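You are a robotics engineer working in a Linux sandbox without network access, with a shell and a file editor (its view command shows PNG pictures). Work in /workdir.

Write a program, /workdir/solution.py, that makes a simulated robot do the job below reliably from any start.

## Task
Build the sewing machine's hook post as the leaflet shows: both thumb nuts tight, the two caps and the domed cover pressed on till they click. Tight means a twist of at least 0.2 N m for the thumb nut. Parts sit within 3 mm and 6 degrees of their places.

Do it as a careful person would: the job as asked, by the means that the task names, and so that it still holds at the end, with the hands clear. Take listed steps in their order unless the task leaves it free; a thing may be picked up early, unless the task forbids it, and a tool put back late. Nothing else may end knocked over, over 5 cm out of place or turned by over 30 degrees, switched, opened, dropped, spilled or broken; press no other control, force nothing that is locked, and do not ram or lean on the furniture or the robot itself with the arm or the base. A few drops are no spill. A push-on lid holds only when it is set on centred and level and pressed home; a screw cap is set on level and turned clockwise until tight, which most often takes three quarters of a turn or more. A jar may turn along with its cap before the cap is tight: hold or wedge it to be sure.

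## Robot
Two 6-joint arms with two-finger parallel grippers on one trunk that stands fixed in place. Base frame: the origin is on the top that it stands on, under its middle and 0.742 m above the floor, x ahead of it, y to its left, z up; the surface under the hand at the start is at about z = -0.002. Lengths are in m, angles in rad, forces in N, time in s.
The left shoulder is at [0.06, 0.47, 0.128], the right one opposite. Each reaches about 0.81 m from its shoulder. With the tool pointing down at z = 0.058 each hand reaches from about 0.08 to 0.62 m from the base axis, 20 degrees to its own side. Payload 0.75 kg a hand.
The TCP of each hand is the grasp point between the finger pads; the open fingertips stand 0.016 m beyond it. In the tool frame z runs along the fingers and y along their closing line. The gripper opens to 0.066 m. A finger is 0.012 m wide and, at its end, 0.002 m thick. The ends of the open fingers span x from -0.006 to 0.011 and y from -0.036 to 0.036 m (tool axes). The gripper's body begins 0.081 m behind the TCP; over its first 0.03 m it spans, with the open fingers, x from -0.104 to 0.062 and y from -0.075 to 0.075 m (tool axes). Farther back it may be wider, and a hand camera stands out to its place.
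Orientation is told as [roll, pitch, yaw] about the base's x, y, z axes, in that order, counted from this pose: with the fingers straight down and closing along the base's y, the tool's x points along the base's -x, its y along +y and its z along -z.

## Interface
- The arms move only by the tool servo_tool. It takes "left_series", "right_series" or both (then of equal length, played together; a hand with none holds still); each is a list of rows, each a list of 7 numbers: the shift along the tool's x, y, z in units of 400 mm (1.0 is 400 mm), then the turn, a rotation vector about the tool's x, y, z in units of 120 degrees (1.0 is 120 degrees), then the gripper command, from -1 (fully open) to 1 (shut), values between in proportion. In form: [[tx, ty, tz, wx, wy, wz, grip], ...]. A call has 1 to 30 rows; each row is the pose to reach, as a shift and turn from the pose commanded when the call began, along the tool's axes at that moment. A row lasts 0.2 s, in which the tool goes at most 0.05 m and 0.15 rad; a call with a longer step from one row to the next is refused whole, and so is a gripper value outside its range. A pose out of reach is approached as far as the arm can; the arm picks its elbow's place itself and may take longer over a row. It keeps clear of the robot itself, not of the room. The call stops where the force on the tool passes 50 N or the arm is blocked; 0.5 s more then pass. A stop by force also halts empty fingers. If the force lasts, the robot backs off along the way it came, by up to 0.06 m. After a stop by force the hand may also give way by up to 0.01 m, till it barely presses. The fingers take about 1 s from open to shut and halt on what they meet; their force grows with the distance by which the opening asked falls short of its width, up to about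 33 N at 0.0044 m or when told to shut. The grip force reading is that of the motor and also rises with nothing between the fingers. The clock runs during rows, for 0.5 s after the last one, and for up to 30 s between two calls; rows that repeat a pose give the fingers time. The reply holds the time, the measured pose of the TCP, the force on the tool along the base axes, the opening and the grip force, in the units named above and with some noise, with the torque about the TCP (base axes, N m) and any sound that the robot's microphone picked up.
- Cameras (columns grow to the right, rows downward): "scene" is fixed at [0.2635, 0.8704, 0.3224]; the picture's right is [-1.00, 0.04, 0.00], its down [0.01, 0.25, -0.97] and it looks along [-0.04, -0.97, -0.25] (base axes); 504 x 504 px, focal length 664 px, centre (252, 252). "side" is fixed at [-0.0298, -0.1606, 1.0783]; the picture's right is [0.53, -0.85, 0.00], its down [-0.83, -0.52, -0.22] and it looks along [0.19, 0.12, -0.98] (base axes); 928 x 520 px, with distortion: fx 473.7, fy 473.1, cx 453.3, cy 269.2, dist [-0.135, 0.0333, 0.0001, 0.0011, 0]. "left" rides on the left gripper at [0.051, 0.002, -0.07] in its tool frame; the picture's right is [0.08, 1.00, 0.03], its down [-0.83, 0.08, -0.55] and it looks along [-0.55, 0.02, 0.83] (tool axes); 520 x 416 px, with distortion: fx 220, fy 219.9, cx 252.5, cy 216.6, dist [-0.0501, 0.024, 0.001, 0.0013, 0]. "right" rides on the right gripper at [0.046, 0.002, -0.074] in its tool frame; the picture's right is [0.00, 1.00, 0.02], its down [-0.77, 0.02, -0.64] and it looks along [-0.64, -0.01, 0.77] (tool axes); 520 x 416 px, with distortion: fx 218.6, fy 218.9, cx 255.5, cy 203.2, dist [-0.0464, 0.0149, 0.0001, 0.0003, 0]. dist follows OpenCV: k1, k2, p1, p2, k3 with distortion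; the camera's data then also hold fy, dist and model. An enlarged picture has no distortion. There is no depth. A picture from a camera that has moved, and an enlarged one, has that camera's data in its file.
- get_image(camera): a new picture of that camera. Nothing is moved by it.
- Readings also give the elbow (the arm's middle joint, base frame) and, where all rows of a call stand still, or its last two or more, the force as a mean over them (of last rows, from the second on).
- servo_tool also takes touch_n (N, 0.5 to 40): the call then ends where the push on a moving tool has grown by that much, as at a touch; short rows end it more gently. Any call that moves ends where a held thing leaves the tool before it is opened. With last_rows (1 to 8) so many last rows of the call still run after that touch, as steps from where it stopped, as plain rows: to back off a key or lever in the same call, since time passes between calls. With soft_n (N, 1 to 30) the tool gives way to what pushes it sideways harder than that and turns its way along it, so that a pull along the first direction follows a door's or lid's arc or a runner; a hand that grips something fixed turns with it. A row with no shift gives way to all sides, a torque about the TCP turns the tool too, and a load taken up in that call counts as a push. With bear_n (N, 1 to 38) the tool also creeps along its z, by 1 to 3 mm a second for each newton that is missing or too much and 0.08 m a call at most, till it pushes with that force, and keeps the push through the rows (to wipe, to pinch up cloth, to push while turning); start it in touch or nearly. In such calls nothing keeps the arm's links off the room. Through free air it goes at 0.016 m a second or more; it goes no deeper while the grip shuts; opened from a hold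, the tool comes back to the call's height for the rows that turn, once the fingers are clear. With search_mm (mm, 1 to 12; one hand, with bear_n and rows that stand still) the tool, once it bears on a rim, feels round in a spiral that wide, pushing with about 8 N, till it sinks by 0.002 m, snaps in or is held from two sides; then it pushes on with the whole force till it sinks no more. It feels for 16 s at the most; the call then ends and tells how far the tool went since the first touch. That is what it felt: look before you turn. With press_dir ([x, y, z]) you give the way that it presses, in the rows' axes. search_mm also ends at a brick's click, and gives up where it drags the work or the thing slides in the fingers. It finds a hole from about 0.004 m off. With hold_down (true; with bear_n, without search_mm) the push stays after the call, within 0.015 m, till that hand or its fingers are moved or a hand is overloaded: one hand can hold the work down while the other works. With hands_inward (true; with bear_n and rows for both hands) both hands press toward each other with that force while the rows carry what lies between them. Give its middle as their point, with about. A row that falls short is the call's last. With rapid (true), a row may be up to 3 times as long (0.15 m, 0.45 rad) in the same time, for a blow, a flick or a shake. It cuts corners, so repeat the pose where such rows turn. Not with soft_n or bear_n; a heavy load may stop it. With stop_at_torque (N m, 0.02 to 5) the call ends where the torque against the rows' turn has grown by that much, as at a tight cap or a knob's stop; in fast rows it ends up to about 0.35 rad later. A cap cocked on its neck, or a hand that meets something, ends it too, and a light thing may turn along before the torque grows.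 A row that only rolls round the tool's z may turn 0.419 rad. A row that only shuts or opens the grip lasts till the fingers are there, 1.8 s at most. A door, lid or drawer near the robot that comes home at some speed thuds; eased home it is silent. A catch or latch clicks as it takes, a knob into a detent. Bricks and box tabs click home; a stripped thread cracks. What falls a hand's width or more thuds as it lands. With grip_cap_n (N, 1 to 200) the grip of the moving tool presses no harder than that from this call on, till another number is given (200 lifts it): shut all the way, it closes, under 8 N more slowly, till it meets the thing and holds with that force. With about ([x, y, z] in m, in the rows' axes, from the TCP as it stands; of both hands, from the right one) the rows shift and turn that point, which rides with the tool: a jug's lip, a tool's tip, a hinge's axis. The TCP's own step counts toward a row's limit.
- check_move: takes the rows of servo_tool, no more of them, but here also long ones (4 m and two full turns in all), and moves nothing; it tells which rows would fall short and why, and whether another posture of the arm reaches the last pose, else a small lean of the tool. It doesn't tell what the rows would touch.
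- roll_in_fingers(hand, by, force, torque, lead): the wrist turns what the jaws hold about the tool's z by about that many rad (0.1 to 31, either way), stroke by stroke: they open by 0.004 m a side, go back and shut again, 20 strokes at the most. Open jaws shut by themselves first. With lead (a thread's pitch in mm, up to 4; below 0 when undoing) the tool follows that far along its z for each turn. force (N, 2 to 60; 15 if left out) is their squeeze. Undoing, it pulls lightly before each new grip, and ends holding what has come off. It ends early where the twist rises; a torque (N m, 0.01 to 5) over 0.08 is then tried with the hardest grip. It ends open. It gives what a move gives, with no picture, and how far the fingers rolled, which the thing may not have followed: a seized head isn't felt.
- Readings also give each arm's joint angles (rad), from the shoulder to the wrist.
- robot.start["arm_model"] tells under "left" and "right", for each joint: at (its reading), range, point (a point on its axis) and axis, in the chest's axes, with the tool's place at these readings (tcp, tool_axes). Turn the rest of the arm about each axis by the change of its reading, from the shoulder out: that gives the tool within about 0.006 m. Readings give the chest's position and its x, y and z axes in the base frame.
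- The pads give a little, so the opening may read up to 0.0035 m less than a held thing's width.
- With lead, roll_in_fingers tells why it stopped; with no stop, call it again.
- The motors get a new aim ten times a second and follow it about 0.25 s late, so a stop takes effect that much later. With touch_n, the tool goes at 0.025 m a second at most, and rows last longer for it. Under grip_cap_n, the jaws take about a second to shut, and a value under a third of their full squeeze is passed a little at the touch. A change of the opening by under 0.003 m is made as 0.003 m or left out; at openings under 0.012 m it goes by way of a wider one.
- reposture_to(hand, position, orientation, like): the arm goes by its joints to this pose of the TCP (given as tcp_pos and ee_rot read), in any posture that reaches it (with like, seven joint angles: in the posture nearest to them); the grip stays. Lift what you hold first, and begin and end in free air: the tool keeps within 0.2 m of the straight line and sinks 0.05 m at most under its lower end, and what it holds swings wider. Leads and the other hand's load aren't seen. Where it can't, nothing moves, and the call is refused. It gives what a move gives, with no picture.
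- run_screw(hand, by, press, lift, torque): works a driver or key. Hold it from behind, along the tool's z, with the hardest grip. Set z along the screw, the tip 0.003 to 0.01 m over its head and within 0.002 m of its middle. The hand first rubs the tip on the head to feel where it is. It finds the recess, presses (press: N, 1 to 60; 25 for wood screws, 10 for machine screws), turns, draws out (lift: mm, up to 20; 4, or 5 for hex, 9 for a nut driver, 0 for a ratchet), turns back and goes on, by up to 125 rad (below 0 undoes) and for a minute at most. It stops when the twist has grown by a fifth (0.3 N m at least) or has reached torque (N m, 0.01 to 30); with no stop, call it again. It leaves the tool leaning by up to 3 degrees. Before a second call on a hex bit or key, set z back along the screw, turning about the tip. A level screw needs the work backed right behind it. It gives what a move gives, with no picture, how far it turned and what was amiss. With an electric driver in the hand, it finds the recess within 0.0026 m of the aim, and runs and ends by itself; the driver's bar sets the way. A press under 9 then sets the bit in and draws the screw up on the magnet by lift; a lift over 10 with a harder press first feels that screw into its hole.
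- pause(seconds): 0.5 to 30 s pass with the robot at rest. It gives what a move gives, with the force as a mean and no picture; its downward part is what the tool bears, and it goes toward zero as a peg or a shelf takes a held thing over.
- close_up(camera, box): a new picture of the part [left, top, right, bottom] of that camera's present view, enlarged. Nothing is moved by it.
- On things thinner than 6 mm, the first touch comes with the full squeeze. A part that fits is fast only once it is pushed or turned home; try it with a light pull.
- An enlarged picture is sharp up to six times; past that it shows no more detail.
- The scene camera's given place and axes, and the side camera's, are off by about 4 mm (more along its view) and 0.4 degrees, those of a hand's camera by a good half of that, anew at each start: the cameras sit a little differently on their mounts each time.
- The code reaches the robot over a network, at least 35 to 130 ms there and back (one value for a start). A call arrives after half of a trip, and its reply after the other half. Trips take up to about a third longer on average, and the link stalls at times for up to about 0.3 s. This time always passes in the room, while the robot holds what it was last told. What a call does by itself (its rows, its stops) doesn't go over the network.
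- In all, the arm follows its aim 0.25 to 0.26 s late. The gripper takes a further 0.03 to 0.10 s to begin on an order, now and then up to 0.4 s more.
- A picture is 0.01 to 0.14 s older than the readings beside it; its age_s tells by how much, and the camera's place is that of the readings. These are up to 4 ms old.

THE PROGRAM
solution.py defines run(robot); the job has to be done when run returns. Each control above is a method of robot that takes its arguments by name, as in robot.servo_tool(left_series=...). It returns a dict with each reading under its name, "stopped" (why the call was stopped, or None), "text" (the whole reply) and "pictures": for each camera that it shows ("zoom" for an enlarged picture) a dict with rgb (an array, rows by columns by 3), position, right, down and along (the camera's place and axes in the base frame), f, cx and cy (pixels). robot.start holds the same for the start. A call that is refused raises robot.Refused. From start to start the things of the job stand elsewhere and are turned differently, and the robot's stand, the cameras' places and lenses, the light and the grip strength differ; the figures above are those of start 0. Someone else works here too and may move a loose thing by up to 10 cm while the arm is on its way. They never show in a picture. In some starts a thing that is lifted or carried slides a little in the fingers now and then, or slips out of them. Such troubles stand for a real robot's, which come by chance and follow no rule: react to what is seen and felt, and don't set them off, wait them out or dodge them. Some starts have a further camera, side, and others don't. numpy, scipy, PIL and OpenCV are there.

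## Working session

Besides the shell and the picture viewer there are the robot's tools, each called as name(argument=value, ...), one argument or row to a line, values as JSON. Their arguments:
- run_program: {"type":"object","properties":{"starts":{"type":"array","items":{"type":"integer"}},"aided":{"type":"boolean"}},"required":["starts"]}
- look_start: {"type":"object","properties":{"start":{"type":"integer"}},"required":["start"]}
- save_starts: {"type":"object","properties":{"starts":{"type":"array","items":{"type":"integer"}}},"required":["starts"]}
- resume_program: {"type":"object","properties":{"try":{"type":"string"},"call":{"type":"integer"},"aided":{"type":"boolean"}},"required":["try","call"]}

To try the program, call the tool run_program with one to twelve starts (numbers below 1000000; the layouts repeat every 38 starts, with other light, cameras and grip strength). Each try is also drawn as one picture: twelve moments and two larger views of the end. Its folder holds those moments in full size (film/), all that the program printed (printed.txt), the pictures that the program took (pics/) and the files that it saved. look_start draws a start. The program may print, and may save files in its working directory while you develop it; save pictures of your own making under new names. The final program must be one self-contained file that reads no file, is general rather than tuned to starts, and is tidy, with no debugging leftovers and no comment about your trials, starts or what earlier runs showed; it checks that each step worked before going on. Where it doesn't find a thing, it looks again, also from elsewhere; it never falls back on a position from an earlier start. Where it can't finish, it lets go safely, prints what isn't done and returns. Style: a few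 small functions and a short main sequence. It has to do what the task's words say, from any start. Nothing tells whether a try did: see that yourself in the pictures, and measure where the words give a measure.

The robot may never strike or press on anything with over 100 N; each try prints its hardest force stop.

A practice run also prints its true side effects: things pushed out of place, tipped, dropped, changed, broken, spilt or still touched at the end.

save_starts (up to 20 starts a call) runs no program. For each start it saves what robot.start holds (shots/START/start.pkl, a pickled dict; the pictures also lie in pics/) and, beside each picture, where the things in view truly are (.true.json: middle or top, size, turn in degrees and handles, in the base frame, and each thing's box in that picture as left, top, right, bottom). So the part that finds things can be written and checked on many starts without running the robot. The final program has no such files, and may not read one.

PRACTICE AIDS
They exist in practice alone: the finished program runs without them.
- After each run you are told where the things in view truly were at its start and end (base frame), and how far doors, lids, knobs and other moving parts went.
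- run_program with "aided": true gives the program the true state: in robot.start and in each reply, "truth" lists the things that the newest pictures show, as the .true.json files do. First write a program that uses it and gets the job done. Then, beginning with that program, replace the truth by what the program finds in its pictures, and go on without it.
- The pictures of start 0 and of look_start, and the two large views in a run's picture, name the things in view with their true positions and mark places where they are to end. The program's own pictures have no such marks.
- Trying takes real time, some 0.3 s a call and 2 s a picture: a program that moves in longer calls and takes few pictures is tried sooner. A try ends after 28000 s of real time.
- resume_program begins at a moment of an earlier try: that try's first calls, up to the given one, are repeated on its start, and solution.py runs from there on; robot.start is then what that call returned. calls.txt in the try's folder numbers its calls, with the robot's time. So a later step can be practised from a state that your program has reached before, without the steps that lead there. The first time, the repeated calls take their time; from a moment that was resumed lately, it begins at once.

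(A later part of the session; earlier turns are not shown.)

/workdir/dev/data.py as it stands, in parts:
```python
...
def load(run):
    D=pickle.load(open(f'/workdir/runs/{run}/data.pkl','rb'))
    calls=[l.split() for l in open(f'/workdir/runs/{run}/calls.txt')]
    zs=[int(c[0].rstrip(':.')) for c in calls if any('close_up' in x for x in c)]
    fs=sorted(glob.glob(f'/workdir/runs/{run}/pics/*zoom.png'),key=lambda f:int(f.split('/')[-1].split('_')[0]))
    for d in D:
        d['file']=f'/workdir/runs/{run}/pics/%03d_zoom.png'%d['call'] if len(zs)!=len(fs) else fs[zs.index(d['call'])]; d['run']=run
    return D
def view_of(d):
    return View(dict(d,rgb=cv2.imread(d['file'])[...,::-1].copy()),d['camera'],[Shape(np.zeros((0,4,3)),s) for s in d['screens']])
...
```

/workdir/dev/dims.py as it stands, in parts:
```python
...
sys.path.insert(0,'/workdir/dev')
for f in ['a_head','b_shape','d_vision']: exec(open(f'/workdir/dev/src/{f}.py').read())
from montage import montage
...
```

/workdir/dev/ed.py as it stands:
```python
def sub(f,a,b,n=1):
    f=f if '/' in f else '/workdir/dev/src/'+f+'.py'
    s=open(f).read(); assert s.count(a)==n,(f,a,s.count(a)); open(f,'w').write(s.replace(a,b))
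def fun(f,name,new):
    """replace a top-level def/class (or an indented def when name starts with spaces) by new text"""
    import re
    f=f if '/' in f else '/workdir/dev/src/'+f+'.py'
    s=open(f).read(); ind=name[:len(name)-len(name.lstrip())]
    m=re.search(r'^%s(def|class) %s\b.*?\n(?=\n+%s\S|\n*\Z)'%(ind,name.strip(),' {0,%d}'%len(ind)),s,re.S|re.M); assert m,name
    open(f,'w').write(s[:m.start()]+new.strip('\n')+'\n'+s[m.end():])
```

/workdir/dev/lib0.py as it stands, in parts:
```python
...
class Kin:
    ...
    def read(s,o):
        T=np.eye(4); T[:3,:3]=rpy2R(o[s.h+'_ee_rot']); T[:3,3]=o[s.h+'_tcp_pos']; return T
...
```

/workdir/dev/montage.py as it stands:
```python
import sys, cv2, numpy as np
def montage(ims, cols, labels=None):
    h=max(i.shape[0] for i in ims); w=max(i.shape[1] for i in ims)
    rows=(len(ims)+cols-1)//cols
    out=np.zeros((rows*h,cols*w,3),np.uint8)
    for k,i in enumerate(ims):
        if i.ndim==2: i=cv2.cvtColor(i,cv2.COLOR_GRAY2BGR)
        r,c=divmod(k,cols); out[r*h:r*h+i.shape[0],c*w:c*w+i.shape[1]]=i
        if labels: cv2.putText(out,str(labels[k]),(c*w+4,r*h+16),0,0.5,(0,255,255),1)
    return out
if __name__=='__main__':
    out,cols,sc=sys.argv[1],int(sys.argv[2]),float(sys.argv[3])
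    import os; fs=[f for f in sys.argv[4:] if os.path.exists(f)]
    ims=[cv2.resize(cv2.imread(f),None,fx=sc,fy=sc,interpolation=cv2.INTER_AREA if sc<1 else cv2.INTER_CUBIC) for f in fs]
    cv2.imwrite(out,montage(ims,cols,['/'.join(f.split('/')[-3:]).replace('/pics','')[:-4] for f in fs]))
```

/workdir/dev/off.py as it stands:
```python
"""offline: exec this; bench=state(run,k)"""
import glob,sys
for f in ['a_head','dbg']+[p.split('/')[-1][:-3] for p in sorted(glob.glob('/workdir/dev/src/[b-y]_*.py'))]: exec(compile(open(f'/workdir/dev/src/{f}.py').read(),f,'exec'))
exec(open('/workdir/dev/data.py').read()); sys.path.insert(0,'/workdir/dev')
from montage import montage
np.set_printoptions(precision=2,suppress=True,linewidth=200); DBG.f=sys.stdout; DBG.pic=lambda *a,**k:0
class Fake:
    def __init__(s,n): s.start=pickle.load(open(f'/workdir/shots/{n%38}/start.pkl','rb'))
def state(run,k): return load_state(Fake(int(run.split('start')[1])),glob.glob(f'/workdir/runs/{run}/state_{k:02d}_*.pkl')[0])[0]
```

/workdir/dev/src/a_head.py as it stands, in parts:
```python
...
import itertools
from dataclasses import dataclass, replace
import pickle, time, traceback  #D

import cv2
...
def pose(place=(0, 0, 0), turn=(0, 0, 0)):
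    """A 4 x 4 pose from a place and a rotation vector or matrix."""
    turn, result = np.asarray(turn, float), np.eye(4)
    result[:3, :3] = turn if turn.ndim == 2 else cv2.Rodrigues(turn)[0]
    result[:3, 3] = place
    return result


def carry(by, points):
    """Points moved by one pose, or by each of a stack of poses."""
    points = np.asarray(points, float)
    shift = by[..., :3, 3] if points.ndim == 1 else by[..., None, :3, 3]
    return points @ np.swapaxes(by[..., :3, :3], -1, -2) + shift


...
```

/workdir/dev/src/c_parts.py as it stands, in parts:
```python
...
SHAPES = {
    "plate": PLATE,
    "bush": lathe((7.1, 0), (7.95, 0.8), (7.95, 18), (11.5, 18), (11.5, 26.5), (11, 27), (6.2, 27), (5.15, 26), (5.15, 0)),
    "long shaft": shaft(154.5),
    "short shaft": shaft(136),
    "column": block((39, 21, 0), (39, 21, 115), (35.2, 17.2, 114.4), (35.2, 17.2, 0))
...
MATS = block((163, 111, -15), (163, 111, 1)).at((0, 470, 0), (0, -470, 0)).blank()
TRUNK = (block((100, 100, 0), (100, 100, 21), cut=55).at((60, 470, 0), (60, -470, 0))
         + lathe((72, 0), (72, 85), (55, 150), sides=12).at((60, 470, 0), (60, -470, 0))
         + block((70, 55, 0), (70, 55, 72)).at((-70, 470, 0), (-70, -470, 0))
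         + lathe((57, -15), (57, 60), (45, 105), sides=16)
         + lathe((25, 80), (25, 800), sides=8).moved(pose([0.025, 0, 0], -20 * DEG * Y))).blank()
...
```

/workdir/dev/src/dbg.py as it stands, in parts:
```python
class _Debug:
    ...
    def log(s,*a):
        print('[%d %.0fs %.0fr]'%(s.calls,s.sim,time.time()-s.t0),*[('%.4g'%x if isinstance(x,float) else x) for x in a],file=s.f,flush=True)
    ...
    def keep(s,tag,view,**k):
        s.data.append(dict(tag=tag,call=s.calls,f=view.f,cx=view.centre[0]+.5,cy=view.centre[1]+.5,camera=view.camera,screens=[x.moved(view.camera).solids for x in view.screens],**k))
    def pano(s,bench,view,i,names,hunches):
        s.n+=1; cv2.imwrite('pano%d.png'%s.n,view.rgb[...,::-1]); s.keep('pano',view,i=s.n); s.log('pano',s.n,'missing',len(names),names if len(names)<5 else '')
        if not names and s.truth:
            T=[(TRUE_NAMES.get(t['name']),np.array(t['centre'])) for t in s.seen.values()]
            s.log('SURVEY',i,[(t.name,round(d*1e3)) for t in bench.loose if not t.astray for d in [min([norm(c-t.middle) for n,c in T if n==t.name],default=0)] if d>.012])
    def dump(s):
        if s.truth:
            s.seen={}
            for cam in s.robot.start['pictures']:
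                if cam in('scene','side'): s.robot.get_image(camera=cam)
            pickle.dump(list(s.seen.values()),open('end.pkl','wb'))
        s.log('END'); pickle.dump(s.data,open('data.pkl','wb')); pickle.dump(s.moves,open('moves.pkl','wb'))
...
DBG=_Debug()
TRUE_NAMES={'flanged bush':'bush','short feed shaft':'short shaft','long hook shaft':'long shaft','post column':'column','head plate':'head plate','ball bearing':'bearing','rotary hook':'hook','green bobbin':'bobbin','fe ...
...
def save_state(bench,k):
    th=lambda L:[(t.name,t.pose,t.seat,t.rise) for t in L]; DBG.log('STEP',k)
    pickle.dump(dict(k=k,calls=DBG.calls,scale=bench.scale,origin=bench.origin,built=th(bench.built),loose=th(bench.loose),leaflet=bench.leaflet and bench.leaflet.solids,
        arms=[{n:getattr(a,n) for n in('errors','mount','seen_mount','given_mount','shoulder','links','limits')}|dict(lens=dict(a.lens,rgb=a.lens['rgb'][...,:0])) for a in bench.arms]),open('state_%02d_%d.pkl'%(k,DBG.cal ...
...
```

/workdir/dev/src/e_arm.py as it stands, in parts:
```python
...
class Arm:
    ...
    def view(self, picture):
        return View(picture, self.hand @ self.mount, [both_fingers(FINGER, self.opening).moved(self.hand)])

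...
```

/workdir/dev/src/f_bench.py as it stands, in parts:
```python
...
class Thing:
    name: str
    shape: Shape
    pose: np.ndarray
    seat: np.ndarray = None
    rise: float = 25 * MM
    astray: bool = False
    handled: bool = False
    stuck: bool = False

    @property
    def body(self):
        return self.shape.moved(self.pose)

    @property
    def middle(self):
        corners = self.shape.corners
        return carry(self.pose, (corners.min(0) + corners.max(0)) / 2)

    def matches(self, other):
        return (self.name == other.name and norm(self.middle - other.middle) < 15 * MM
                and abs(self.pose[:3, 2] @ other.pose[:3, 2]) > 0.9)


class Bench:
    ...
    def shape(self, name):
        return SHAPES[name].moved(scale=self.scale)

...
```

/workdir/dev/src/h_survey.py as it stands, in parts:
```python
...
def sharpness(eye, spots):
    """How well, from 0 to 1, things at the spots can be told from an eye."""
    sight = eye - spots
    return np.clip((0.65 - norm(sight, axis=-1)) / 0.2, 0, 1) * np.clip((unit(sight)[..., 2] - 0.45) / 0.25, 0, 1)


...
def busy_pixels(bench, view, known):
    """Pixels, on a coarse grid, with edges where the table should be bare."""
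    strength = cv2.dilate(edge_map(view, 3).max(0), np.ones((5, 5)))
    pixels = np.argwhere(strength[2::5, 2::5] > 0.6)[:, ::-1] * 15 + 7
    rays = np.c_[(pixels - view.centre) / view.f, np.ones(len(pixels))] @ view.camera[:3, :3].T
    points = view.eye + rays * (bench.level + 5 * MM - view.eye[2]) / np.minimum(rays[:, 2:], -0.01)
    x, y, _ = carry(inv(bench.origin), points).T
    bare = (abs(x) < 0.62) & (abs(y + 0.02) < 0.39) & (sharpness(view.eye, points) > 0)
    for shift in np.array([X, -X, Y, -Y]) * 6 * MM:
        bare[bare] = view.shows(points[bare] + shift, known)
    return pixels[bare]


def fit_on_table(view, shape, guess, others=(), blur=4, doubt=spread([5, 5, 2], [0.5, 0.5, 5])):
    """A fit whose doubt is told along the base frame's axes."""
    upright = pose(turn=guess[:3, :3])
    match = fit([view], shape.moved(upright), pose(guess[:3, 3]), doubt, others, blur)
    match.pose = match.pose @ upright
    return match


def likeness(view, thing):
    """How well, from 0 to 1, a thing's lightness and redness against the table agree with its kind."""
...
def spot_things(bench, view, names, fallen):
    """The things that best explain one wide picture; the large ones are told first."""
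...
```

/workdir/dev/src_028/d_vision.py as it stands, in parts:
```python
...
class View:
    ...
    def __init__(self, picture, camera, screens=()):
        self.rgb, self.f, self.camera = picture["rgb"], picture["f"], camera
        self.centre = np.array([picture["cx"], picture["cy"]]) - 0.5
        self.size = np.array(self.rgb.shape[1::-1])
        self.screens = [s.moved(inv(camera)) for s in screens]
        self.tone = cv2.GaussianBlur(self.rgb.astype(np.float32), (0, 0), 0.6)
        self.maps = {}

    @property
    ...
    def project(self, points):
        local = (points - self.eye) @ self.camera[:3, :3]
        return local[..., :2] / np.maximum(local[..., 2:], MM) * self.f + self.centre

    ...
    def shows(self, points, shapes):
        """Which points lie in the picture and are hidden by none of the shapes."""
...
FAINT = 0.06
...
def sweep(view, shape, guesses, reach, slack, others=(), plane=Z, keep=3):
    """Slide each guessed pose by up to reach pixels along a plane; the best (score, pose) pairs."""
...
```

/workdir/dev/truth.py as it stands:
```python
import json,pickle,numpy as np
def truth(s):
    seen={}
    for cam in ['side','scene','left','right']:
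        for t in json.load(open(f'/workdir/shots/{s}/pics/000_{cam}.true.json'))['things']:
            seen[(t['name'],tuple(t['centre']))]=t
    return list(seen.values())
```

```bash
cd /workdir && python3 - <<'E'
exec(open('dev/ed.py').read())
sub('a_head','from dataclasses import dataclass, replace\n','from dataclasses import dataclass, replace\nfrom functools import lru_cache\n')
sub('d_vision','''        self.tone = cv2.GaussianBlur(self.rgb.astype(np.float32), (0, 0), 0.6)
        self.maps = {}
''','''
    @property
    @lru_cache(1)
    def tone(self):
        return cv2.GaussianBlur(self.rgb.astype(np.float32), (0, 0), 0.6)
''')
fun('d_vision','edge_map','''
@lru_cache(2)
def edge_map(view, slack):
    """How well each of eight directions matches an edge, on a grid that is slack pixels wide."""
    small = cv2.resize(view.tone, None, fx=1 / slack, fy=1 / slack, interpolation=cv2.INTER_AREA)
    dx, dy = (cv2.Sobel(small, -1, *order) / 8 for order in ((1, 0), (0, 1)))
    energy = [((dy * np.cos(a) - dx * np.sin(a)) ** 2).sum(2) for a in np.arange(8, dtype=np.float32) * np.pi / 8]
    faint = 3 * FAINT * (small.mean(2) + 20)
    return np.array([cv2.GaussianBlur(e / (e + faint + 6 * energy[k - 4]), (0, 0), 0.6) for k, e in enumerate(energy)])
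''')
sub('dbg',"s.keep('pano',view,i=s.n);","s.keep('pano',view,i=s.n,known=[(t.name,t.pose) for t in bench.known],names=names,origin=bench.origin,scale=bench.scale,leaflet=bench.leaflet.solids,hunches=[(t.name,t.pose,getattr(t,'q',0)) for t in hunches]); pickle.dump(s.data.pop(),open('pano%d.pkl'%s.n,'wb'));")
sub('dbg',"DBG.log('STEP',k)","DBG.log('STEP',k); DBG.log('mem',resource.getrusage(0).ru_maxrss//1024)")
sub('a_head','import pickle, time','import resource, pickle, time')
E
cat dev/data.py; dev/sk 030_start13 5 5; dev/sk 030_start20 11 11;  dev/sk 030_start32 8 8; dev/sk 030_start32 12 12; grep -a SURVEY runs/030_*/log.txt | cut -c5-150
```

```text
import pickle,glob
def load(run):
    D=pickle.load(open(f'/workdir/runs/{run}/data.pkl','rb'))
    calls=[l.split() for l in open(f'/workdir/runs/{run}/calls.txt')]
    zs=[int(c[0].rstrip(':.')) for c in calls if any('close_up' in x for x in c)]
    fs=sorted(glob.glob(f'/workdir/runs/{run}/pics/*zoom.png'),key=lambda f:int(f.split('/')[-1].split('_')[0]))
    for d in D:
        d['file']=f'/workdir/runs/{run}/pics/%03d_zoom.png'%d['call'] if len(zs)!=len(fs) else fs[zs.index(d['call'])]; d['run']=run
    return D
def view_of(d):
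    return View(dict(d,rgb=cv2.imread(d['file'])[...,::-1].copy()),d['camera'],[Shape(np.zeros((0,4,3)),s) for s in d['screens']])
def show(d): return (255*(cv2.imread(d['file'])/255.)**.7).astype(np.uint8)

613 plan nut 2.75 via 0 left 0 lean -30 pre0.63 pre0.66 w26.7/27.9 17.7:1 14.7:3 11.5:3 9.8:10 9.8:9 9.8:13 A(0.51 2.8,0.0,1.5) L(0.71 x0.2 z-0.1 r34) =9.9 @641
      A(0.53 2.0,1.5,2.2) 16.2:0 15.8:1 13.8:2 9.5:7 9.5:7 9.5:12 A(0.37 -2.0,-0.1,0.2) L(0.75 x0.2 z0.1 r35) =9.7 @658
      A(0.52 2.3,1.4,2.4) 16.1:0 16.2:1 13.4:2 9.6:8 9.6:8 9.6:14 A(0.37 -2.1,-0.5,-0.2) L(0.73 x0.2 z-0.0 r30) =9.4 @682
      A(0.51 2.3,1.6,2.5) 17.2:1 16.5:2 13.4:2 10.4:3 9.7:7 9.7:10 9.7:12 9.6:14 9.5:22(0,2) A(0.47 3.4,0.9,1.6) =10.4 @710
      A(0.48 2.5,0.8,2.4) 17.6:0 15.5:0 13.8:0 10.9:2 9.8:3 9.7:6 9.7:10 9.6:18 9.6:19 9.5:26 A(0.46 3.6,0.9,1.5) =10.5 @733
      A(0.51 2.4,1.6,2.4) 17.6:-1 17.6:0 17.6:0 15.5:0 11.4:0 9.6:7 9.5:12 9.6:17 9.5:23 A(0.37 -2.3,-0.3,-0.1) =10.5 @750
      A(0.48 2.3,1.6,2.5) 17.0:0 16.5:0 15.9:2(-1,2) 13.2:2 10.7:2 9.8:4(-1,2) 9.9:8(-1,2) 9.8:15(-1,2) 9.8:18(-1,2) 9.6:23(-1,2) 9.6:27(-1,2) A(0.46 4.5,0.9,1.1) =11.1 @775
      !!777 the nut does not go in  <WHERE [('nut', [277.0, -16.0, 51.0], 0, 147.0), ('nut', [412.0, 361.0, 7.0], 0, 58.0)]> 2.7:2 1.6:8(0,2) 1.5:16(-0,2) 1.3:27(-0,2) =1.7 @802
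     
805 plan nut 1.996 via 0 left 0 lean -30 pre0.58 pre0.60 w26.7/27.9 A(0.59 1.8,1.0,2.5) 15.5:0 15.7:-1 13.5:1(-2,1) 13.2:1(-1,1) 10.5:0 9.2:6 9.2:12 A(0.39 -2.1,-0.4,0.6) L(0.70 x0.2 z0.1 r30) =9.2 @838
      A(0.53 2.3,1.6,2.2) 17.8:-2 17.8:0 16.9:0 15.0:0 13.7:1 11.9:0 9.6:5 9.5:15 A(0.45 3.3,0.8,1.4) L(0.72 x0.1 z0.1 r31) =10.4 @856
      A(0.55 1.8,0.7,2.6) 17.2:1 16.8:2 14.2:3 14.2:7(-1,2) 8.8:9(-1,-2) 8.8:13(-1,-2) 8.8:14(-1,-2) 8.7:20(-1,-2) A(0.38 -2.1,-0.3,0.0) =9.2 @885
      <stopped in row 4 (left hand): the force on the tool passed its limit at 50 N (th> !!892 the hand was stopped short  <WHERE [('nut', [277.0, -16.0, 51.0], 0, 126.0), ('nut', [412.0, 361.0, 7.0], 0, 58.0)]> <stopped in row 6 (left hand): the held thing left the tool; the commanded pose i> !!904 the nut has slipped out of the fingers  <WHERE [('nut', [277.0, -16.0, 51.0], 0, 125.0), ('nut', [412.0, 361.0, 7.0], 0, 58.0)]>

973 plan bobbin cap 1.987 via 0 left 0 lean -45 pre0.09 !!977 the bobbin cap is not where it was  <WHERE [('bobbin cap', [271.0, -560.0, -1.0], 0, -69.0)]> <SURVEY 12 [('bobbin cap', 587)]>
1122 plan bobbin cap 3.504 via 0 left 0 lean 75 pre0.29 !!1125 the bobbin cap is not where it was  <WHERE [('bobbin cap', [271.0, -560.0, -1.0], 0, -69.0)]> <SURVEY 19 [('bobbin cap', 444)]>
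1361 plan bobbin cap inf via 0 left 0 lean -90 !!1361 the bobbin cap seems to lie where no hand can take it  <WHERE [('bobbin cap', [271.0, -560.0, -1.0], 0, -69.0)]> !!1721 not found: bobbin cap  <WHERE [('bobbin cap', [271.0, -560.0, -1.0], 0, -69.0)]>

819 plan bearing inf via 0 left 0 lean -90 !!819 the bearing seems to lie where no hand can take it  <WHERE [('bearing', [212.0, -555.0, -4.0], 0, -81.0)]> <(row 5: joint 6 at its end (1 is at the shoulder); short by > <SURVEY 26 [('bearing', 797)]>
1138 plan bearing 1.994 via 0 left 0 lean -45 pre0.40 pre0.35 !!1144 the bearing is not where it was  <WHERE [('bearing', [212.0, -555.0, -4.0], 0, -81.0)]> <SURVEY 26 [('bearing', 806)]>
1460 plan bearing 3.988 via 0 left 0 lean -45 pre0.42 pre0.36 !!1465 the bearing is not where it was  <WHERE [('bearing', [212.0, -555.0, -4.0], 0, -81.0)]> <SURVEY 20 [('bearing', 635)]>
1707 plan bearing inf via 0 left 0 lean -90 !!1707 the bearing seems to lie where no hand can take it  <WHERE [('bearing', [212.0, -555.0, -4.0], 0, -81.0)]> <SURVEY 21 []>
1975 plan bearing 1.878 via 0 right 1 lean 15 pre0.78 pre0.80 w19.9/21.5 17.6:1 14.6:3 12.6:5 11.1:7 9.9:9 7.5:9 4.2:9 2.5:12 2.4:16 =2.5 @2010
      C(0.86 2.5)
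2014 plan press 0.6742 1 0 tip z [np.float64(6.839611449048384), np.float64(6.839611449048384)] 6.84 C(0.83 2.6) 6.6:3 3.5:3 2.4:6 0.3:11 0.3:14 0.3:14 0.2:18 0.1:25 0.2:29 0.1:34 -0.3:36 -0.3:41 <pressed False 14.8> A(0.63 -2.2,-0.1,-0.3) C(0.84 1.3) <ABSENT> A(0.72 -2.3,-0.1,-0.4) C(0.27 -3.3)

2197 plan wheel inf via 0 left 0 lean -90 !!2197 the wheel seems to lie where no hand can take it  <WHERE [('wheel', [189.0, 129.0, 11.0], 11, 99.0)]> <SURVEY 2 []>
2230 plan wheel 1.946 via 0 left 0 lean 15 pre0.87 pre0.84 w4.8/5.9 L(0.74 x-0.4 z1.3 r0) 13.1:2 8.8:2 5.7:2 1.8:5 1.7:6 1.8:9 1.7:9 1.7:14 =1.5 @2258
      C(0.74 0.5) <ABSENT> C(0.41 -3.6)
/030_start11/log.txt:[127 186s 323r] SURVEY 7 []
/030_start13/log.txt:[395 486s 677r] SURVEY 28 []
/030_start15/log.txt:[135 236s 454r] SURVEY 7 []
/030_start20/log.txt:[151 219s 367r] SURVEY 9 [('bobbin cap', 705)]
/030_start20/log.txt:[609 1048s 1038r] SURVEY 2 [('bobbin cap', 705)]
/030_start20/log.txt:[1122 1816s 1771r] SURVEY 12 [('bobbin cap', 587)]
/030_start20/log.txt:[1361 2003s 1928r] SURVEY 19 [('bobbin cap', 444)]
/030_start24/log.txt:[147 205s 350r] SURVEY 8 [('dome', 300)]
/030_start24/log.txt:[180 231s 376r] SURVEY 2 [('dome', 300)]
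/030_start24/log.txt:[1283 2121s 2031r] SURVEY 3 []
/030_start30/log.txt:[210 250s 468r] SURVEY 14 []
/030_start32/log.txt:[174 218s 437r] SURVEY 11 [('bearing', 671), ('bobbin cap', 14), ('dome', 12)]
/030_start32/log.txt:[1138 1596s 1507r] SURVEY 26 [('bearing', 797)]
/030_start32/log.txt:[1460 1833s 1723r] SURVEY 26 [('bearing', 806)]
/030_start32/log.txt:[1707 2000s 1880r] SURVEY 20 [('bearing', 635)]
/030_start32/log.txt:[1975 2233s 2062r] SURVEY 21 []
/030_start32/log.txt:[2230 2635s 2615r] SURVEY 2 []
/030_start9/log.txt:[95 170s 303r] SURVEY 4 []
/030_start9/log.txt:[325 531s 623r] SURVEY 2 []
/030_start9/log.txt:[1023 1720s 1619r] SURVEY 3 []
/030_start9/log.txt:[1207 1992s 1959r] SURVEY 3 []
```

```bash
cd /workdir && cat > dev/t_det2.py <<'E'
exec(open('/workdir/dev/off.py').read())
from truth import truth
def panos(run):
    for d in pickle.load(open(f'/workdir/runs/{run}/data.pkl','rb')):
        if d['tag']=='pano':
            d['file']=f'/workdir/runs/{run}/pano{d["i"]}.png'; yield d
if __name__=='__main__':
  for run in sys.argv[1:]:
    n=int(run.split('start')[1]); b=state(run,0); first=DBG.calls; T=[(TRUE_NAMES[t['name']],np.array(t['centre'])) for t in truth(n) if t['name'] in TRUE_NAMES]
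    b.loose=[]; names=list(SHAPES)[1:]+['nut','bush']; R=[]; t0=time.time()
    for d in panos(run):
        if d['call']>first: break
        v=view_of(d)
        for th in spot_things(b,v,names,()):
            near=min(T,key=lambda t:norm(t[1]-th.middle)+.005*(t[0]!=th.name)); ok=near[0]==th.name and norm(near[1]-th.middle)<.02
            u=v.project(th.middle).astype(int); crop=cv2.getRectSubPix(v.rgb,(120,120),tuple(map(float,u)))
            R.append(dict(run=run,i=d['i'],name=th.name,ok=ok,q=th.q,tint=th.tint,like=likeness(v,th),near=near[0],d=norm(near[1]-th.middle),pose=th.pose,crop=crop,dist=norm(v.eye-th.middle),eye=v.eye))
    pickle.dump(R,open(f'/workdir/tmp/det_{run}.pkl','wb'))
    print(run,'%.0fs'%(time.time()-t0),d['i'],'good',sum(r['ok'] for r in R),'few',[(t[0],c) for t in T for c in [sum(r['ok'] and r['name']==t[0] and norm(r['pose'][:2,3]-t[1][:2])<.04 for r in R)] if c<2],'\n  BAD',[(r['i'],r['name'],round(r['q'],2).item(),r['near'] if r['d']<.03 else '') for r in R if not r['ok']],flush=True)
E
(python3 dev/t_det2.py 030_start20 030_start32 030_start30 027_start4 030_start24 > tmp/a.txt 2>&1 &) ; python3 dev/t_det2.py 030_start15 030_start11 030_start9 027_start15 027_start3 027_start21 027_start2 > tmp/b.txt 2>&1; sleep 45; cat tmp/a.txt tmp/b.txt
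```

```text
030_start20 74s 10 good 61 few [('bobbin cap', 0)] 
  BAD [(1, 'wheel block', 0.83, 'wheel'), (2, 'bobbin cap', 0.52, ''), (3, 'wheel block', 0.68, 'wheel'), (4, 'wheel block', 0.77, 'wheel'), (6, 'bush', 0.52, 'bearing'), (7, 'wheel block', 0.83, 'wheel'), (8, 'wheel block', 0.75, 'wheel'), (8, 'shaft block', 0.56, ''), (8, 'needle cap', 0.53, ''), (9, 'wheel block', 0.81, 'wheel')]
030_start32 111s 12 good 89 few [('bearing', np.int64(1))] 
  BAD [(1, 'shaft block', 0.83, ''), (1, 'wheel block', 0.81, 'wheel'), (2, 'shaft block', 0.82, ''), (2, 'wheel block', 0.81, 'wheel'), (3, 'shaft block', 0.82, ''), (3, 'wheel block', 0.82, 'wheel'), (4, 'shaft block', 0.82, ''), (4, 'wheel block', 0.84, 'wheel'), (5, 'wheel block', 0.77, 'wheel'), (6, 'shaft block', 0.82, ''), (6, 'wheel block', 0.76, 'wheel'), (7, 'wheel block', 0.85, 'wheel'), (7, 'dome', 0.54, ''), (8, 'shaft block', 0.89, ''), (8, 'wheel block', 0.8, 'wheel'), (8, 'dome', 0.61, ''), (8, 'bobbin cap', 0.64, 'nut'), (9, 'wheel block', 0.82, 'wheel'), (10, 'shaft block', 0.78, ''), (10, 'wheel block', 0.77, 'wheel'), (10, 'bobbin cap', 0.64, 'nut'), (11, 'shaft block', 0.79, ''), (11, 'wheel block', 0.76, 'wheel')]
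030_start30 127s 14 good 127 few [] 
  BAD [(1, 'wheel block', 0.71, 'wheel'), (2, 'wheel block', 0.75, 'wheel'), (2, 'dome', 0.58, ''), (3, 'wheel block', 0.74, 'wheel'), (4, 'wheel block', 0.8, 'wheel'), (5, 'wheel block', 0.79, 'wheel'), (6, 'wheel block', 0.72, 'wheel'), (7, 'wheel block', 0.81, 'wheel'), (8, 'wheel block', 0.8, 'wheel'), (9, 'wheel block', 0.7, 'wheel'), (10, 'wheel block', 0.79, 'wheel'), (10, 'dome', 0.51, ''), (11, 'wheel block', 0.8, 'wheel'), (11, 'bobbin cap', 0.59, 'nut'), (13, 'wheel block', 0.72, 'wheel'), (14, 'wheel block', 0.81, 'wheel')]
027_start4 49s 6 good 47 few [] 
  BAD [(1, 'shaft block', 0.83, ''), (1, 'wheel block', 0.68, 'wheel'), (2, 'shaft block', 0.85, ''), (2, 'wheel block', 0.82, 'wheel'), (4, 'shaft block', 0.8, ''), (4, 'wheel block', 0.79, 'wheel')]
030_start24 73s 9 good 63 few [] 
  BAD [(2, 'dome', 0.52, ''), (5, 'dome', 0.55, ''), (5, 'bobbin cap', 0.59, 'nut'), (7, 'shaft block', 0.9, ''), (8, 'shaft block', 0.91, '')]
030_start15 66s 7 good 54 few [] 
  BAD [(1, 'wheel block', 0.81, 'wheel'), (2, 'wheel block', 0.79, 'wheel'), (3, 'wheel block', 0.72, 'wheel'), (3, 'bobbin cap', 0.57, 'nut'), (4, 'wheel block', 0.81, 'wheel'), (5, 'dome', 0.61, ''), (6, 'wheel block', 0.73, 'wheel'), (7, 'wheel block', 0.78, 'wheel'), (7, 'shaft block', 0.51, '')]
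030_start11 65s 7 good 67 few [] 
  BAD [(1, 'shaft block', 0.86, ''), (2, 'shaft block', 0.8, ''), (3, 'shaft block', 0.5, ''), (4, 'shaft block', 0.75, ''), (5, 'shaft block', 0.64, ''), (6, 'shaft block', 0.87, ''), (6, 'bobbin cap', 0.66, 'nut'), (7, 'shaft block', 0.82, ''), (7, 'long shaft', 0.54, ''), (7, 'bobbin cap', 0.5, 'hook')]
030_start9 44s 5 good 49 few [] 
  BAD [(1, 'wheel block', 0.82, 'wheel'), (2, 'wheel block', 0.75, 'wheel'), (3, 'wheel block', 0.78, 'wheel'), (3, 'wheel', 0.75, ''), (4, 'wheel block', 0.79, 'wheel')]
027_start15 58s 7 good 42 few [('dome', np.int64(1))] 
  BAD [(1, 'wheel block', 0.79, 'wheel'), (1, 'dome', 0.61, ''), (2, 'wheel block', 0.8, 'wheel'), (2, 'dome', 0.56, ''), (3, 'wheel block', 0.74, 'wheel'), (3, 'column', 0.58, ''), (4, 'wheel block', 0.71, 'wheel'), (4, 'dome', 0.68, ''), (4, 'bobbin cap', 0.51, 'nut'), (5, 'wheel block', 0.78, 'wheel'), (6, 'wheel block', 0.75, 'wheel'), (6, 'dome', 0.58, '')]
027_start3 73s 9 good 65 few [] 
  BAD [(1, 'hook', 0.57, 'bobbin cap'), (3, 'wheel block', 0.78, 'wheel'), (5, 'wheel block', 0.76, 'wheel'), (6, 'wheel block', 0.66, 'wheel'), (6, 'bobbin cap', 0.59, 'nut')]
027_start21 77s 9 good 62 few [] 
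  BAD [(1, 'wheel block', 0.79, 'wheel'), (2, 'wheel block', 0.79, 'wheel'), (2, 'bobbin cap', 0.53, 'nut'), (3, 'column', 0.51, ''), (3, 'wheel block', 0.57, 'wheel'), (4, 'wheel block', 0.8, 'wheel'), (5, 'dome', 0.53, ''), (6, 'wheel block', 0.77, 'wheel'), (8, 'dome', 0.51, ''), (9, 'bobbin cap', 0.57, 'nut')]
027_start2 110s 14 good 95 few [] 
  BAD [(2, 'bobbin cap', 0.56, 'nut'), (4, 'dome', 0.73, ''), (8, 'column', 0.51, ''), (8, 'bobbin cap', 0.56, 'nut'), (9, 'shaft block', 0.8, ''), (10, 'shaft block', 0.81, ''), (11, 'shaft block', 0.82, ''), (12, 'bobbin cap', 0.66, 'nut')]
```

```bash
cd /workdir && cat dev/montage.py | head -12; cat > /tmp/t.py <<'E'
import pickle,glob,numpy as np,cv2
R=[r for f in glob.glob('/workdir/tmp/det_*.pkl') for r in pickle.load(open(f,'rb')) if 'block' not in r['name']]
for n in sorted({r['name'] for r in R}):
    g=[r['q'] for r in R if r['name']==n and r['ok']]; b=[r['q'] for r in R if r['name']==n and not r['ok']]
    print('%-12s'%n,len(g),np.percentile(g,[0,10,25,50,100]).round(2),'bad',np.sort(b).round(2)[::-1][:6])
B=[r for r in R if not r['ok']]+[r for r in R if r['ok'] and r['name'] in('dome','bearing','bobbin cap')][::9]
ims=[]
for r in B[:60]:
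    im=(255*(r['crop'][...,::-1]/255.)**.7).astype(np.uint8).copy(); cv2.putText(im,'%s %.2f'%(r['name'][:9],r['q']),(1,11),0,.4,(0,255,0) if r['ok'] else (0,0,255),1); ims.append(im)
ims+=[ims[0]*0]*(-len(ims)%10)
cv2.imwrite('/workdir/tmp/m.png',np.vstack([np.hstack(ims[i:i+10]) for i in range(0,len(ims),10)]))
E
python3 /tmp/t.py
```

```text
import sys, cv2, numpy as np
def montage(ims, cols, labels=None):
    h=max(i.shape[0] for i in ims); w=max(i.shape[1] for i in ims)
    rows=(len(ims)+cols-1)//cols
    out=np.zeros((rows*h,cols*w,3),np.uint8)
    for k,i in enumerate(ims):
        if i.ndim==2: i=cv2.cvtColor(i,cv2.COLOR_GRAY2BGR)
        r,c=divmod(k,cols); out[r*h:r*h+i.shape[0],c*w:c*w+i.shape[1]]=i
        if labels: cv2.putText(out,str(labels[k]),(c*w+4,r*h+16),0,0.5,(0,255,255),1)
    return out
if __name__=='__main__':
    out,cols,sc=sys.argv[1],int(sys.argv[2]),float(sys.argv[3])
bearing      59 [0.51 0.55 0.58 0.62 0.78] bad []
bobbin       66 [0.57 0.63 0.66 0.7  0.87] bad []
bobbin cap   46 [0.53 0.75 0.81 0.85 0.92] bad [0.66 0.66 0.64 0.64 0.59 0.59]
bush         100 [0.58 0.66 0.68 0.71 0.8 ] bad [0.52]
column       54 [0.56 0.65 0.68 0.72 0.83] bad [0.58 0.51 0.51]
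dome         41 [0.51 0.57 0.62 0.66 0.8 ] bad [0.73 0.68 0.61 0.61 0.61 0.58]
head plate   52 [0.58 0.63 0.68 0.7  0.79] bad []
hook         52 [0.5  0.56 0.6  0.65 0.87] bad [0.57]
long shaft   37 [0.61 0.64 0.66 0.71 0.8 ] bad [0.54]
needle cap   51 [0.54 0.61 0.67 0.72 0.91] bad [0.53]
nut          123 [0.59 0.66 0.68 0.71 0.81] bad []
short shaft  42 [0.62 0.69 0.73 0.77 0.84] bad []
wheel        47 [0.53 0.57 0.62 0.66 0.75] bad [0.75]
```

View /workdir/tmp/m.png

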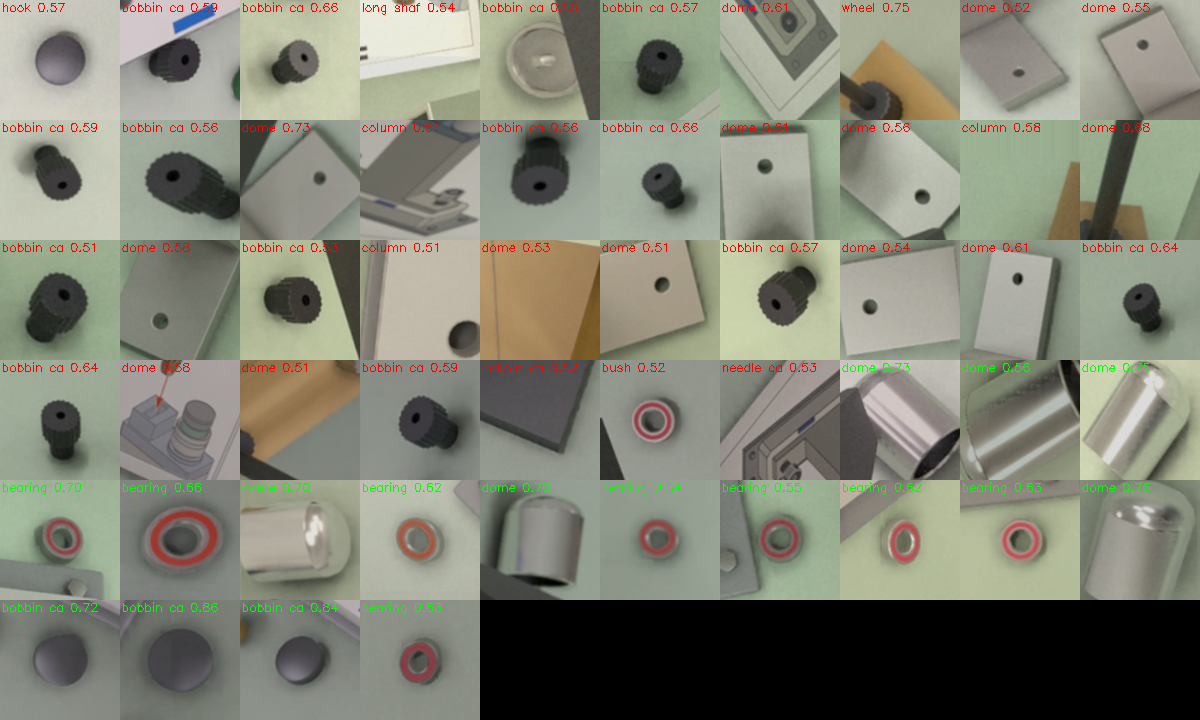

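```bash
cd /workdir && cat > /tmp/t.py <<'E'
__name__='x'; exec(open('/workdir/dev/t_det2.py').read())
ims=[]
for run,name,P in ('030_start20','bobbin cap',(.271,-.56)),('030_start32','bearing',(.212,-.555)):
    b=state(run,0); out=[]; n=0
    for d in panos(run):
        n+=1; g=pose([*P,b.level]); loc=carry(inv(d['camera']),g[:3,3])
        if not(abs(loc[0])<1.15*loc[2] and abs(loc[1])<.9*loc[2]): continue
        v=view_of(d); sh=b.shape(name); gs=sweep(v,sh,[g],45,3,keep=1); m=fit_on_table(v,sh,gs[0][1],[MATS],4.5); th=Thing(name,sh,m.pose)
        s=v.shows(g[None,:3,3]+.005*Z,[TRUNK])[0]
        if m.quality>.4 or s:
            out.append('%d:%s s%.1f q%.2f l%.1f'%(d['i'],'vis' if s else 'hid',sharpness(v.eye,g[:3,3]),m.quality,likeness(v,th))); ims.append(cv2.getRectSubPix(v.rgb[...,::-1].copy(),(150,150),tuple(map(float,v.project(g[:3,3])))))
    print(run,n,carry(inv(b.origin),[*P,0]),out)
cv2.imwrite('/workdir/tmp/m.png',montage(ims[:6]+ims[-6:],6))
E
python3 /tmp/t.py
```

```text
030_start20 72 [ 0.51 -0.02  0.01] ['19:vis s0.0 q0.69 l1.0', '20:vis s0.0 q0.75 l1.0', '25:vis s0.0 q0.68 l1.0', '28:vis s0.0 q0.64 l1.0', '42:vis s1.0 q0.86 l1.0', '47:hid s0.0 q0.99 l0.9', '56:hid s0.4 q0.41 l0.0', '58:vis s0.0 q0.71 l1.0', '60:vis s0.0 q0.72 l1.0', '68:vis s0.0 q0.74 l1.0', '69:vis s0.0 q0.72 l1.0']
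030_start32 106 [ 0.5  -0.12  0.01] ['7:vis s1.0 q0.64 l0.9', '11:vis s0.1 q0.68 l0.9', '25:vis s0.0 q0.63 l1.0', '27:vis s1.0 q0.64 l1.0', '31:vis s1.0 q0.63 l0.4', '36:vis s0.0 q0.39 l0.3', '58:vis s0.0 q0.42 l0.4', '63:vis s0.0 q0.64 l1.0', '72:vis s0.0 q0.60 l1.0', '80:vis s0.0 q0.41 l0.1', '91:vis s0.0 q0.62 l1.0', '100:vis s0.9 q0.75 l1.0', '101:vis s1.0 q0.64 l0.3', '103:vis s0.0 q0.66 l1.0', '104:vis s1.0 q0.67 l1.0']
```

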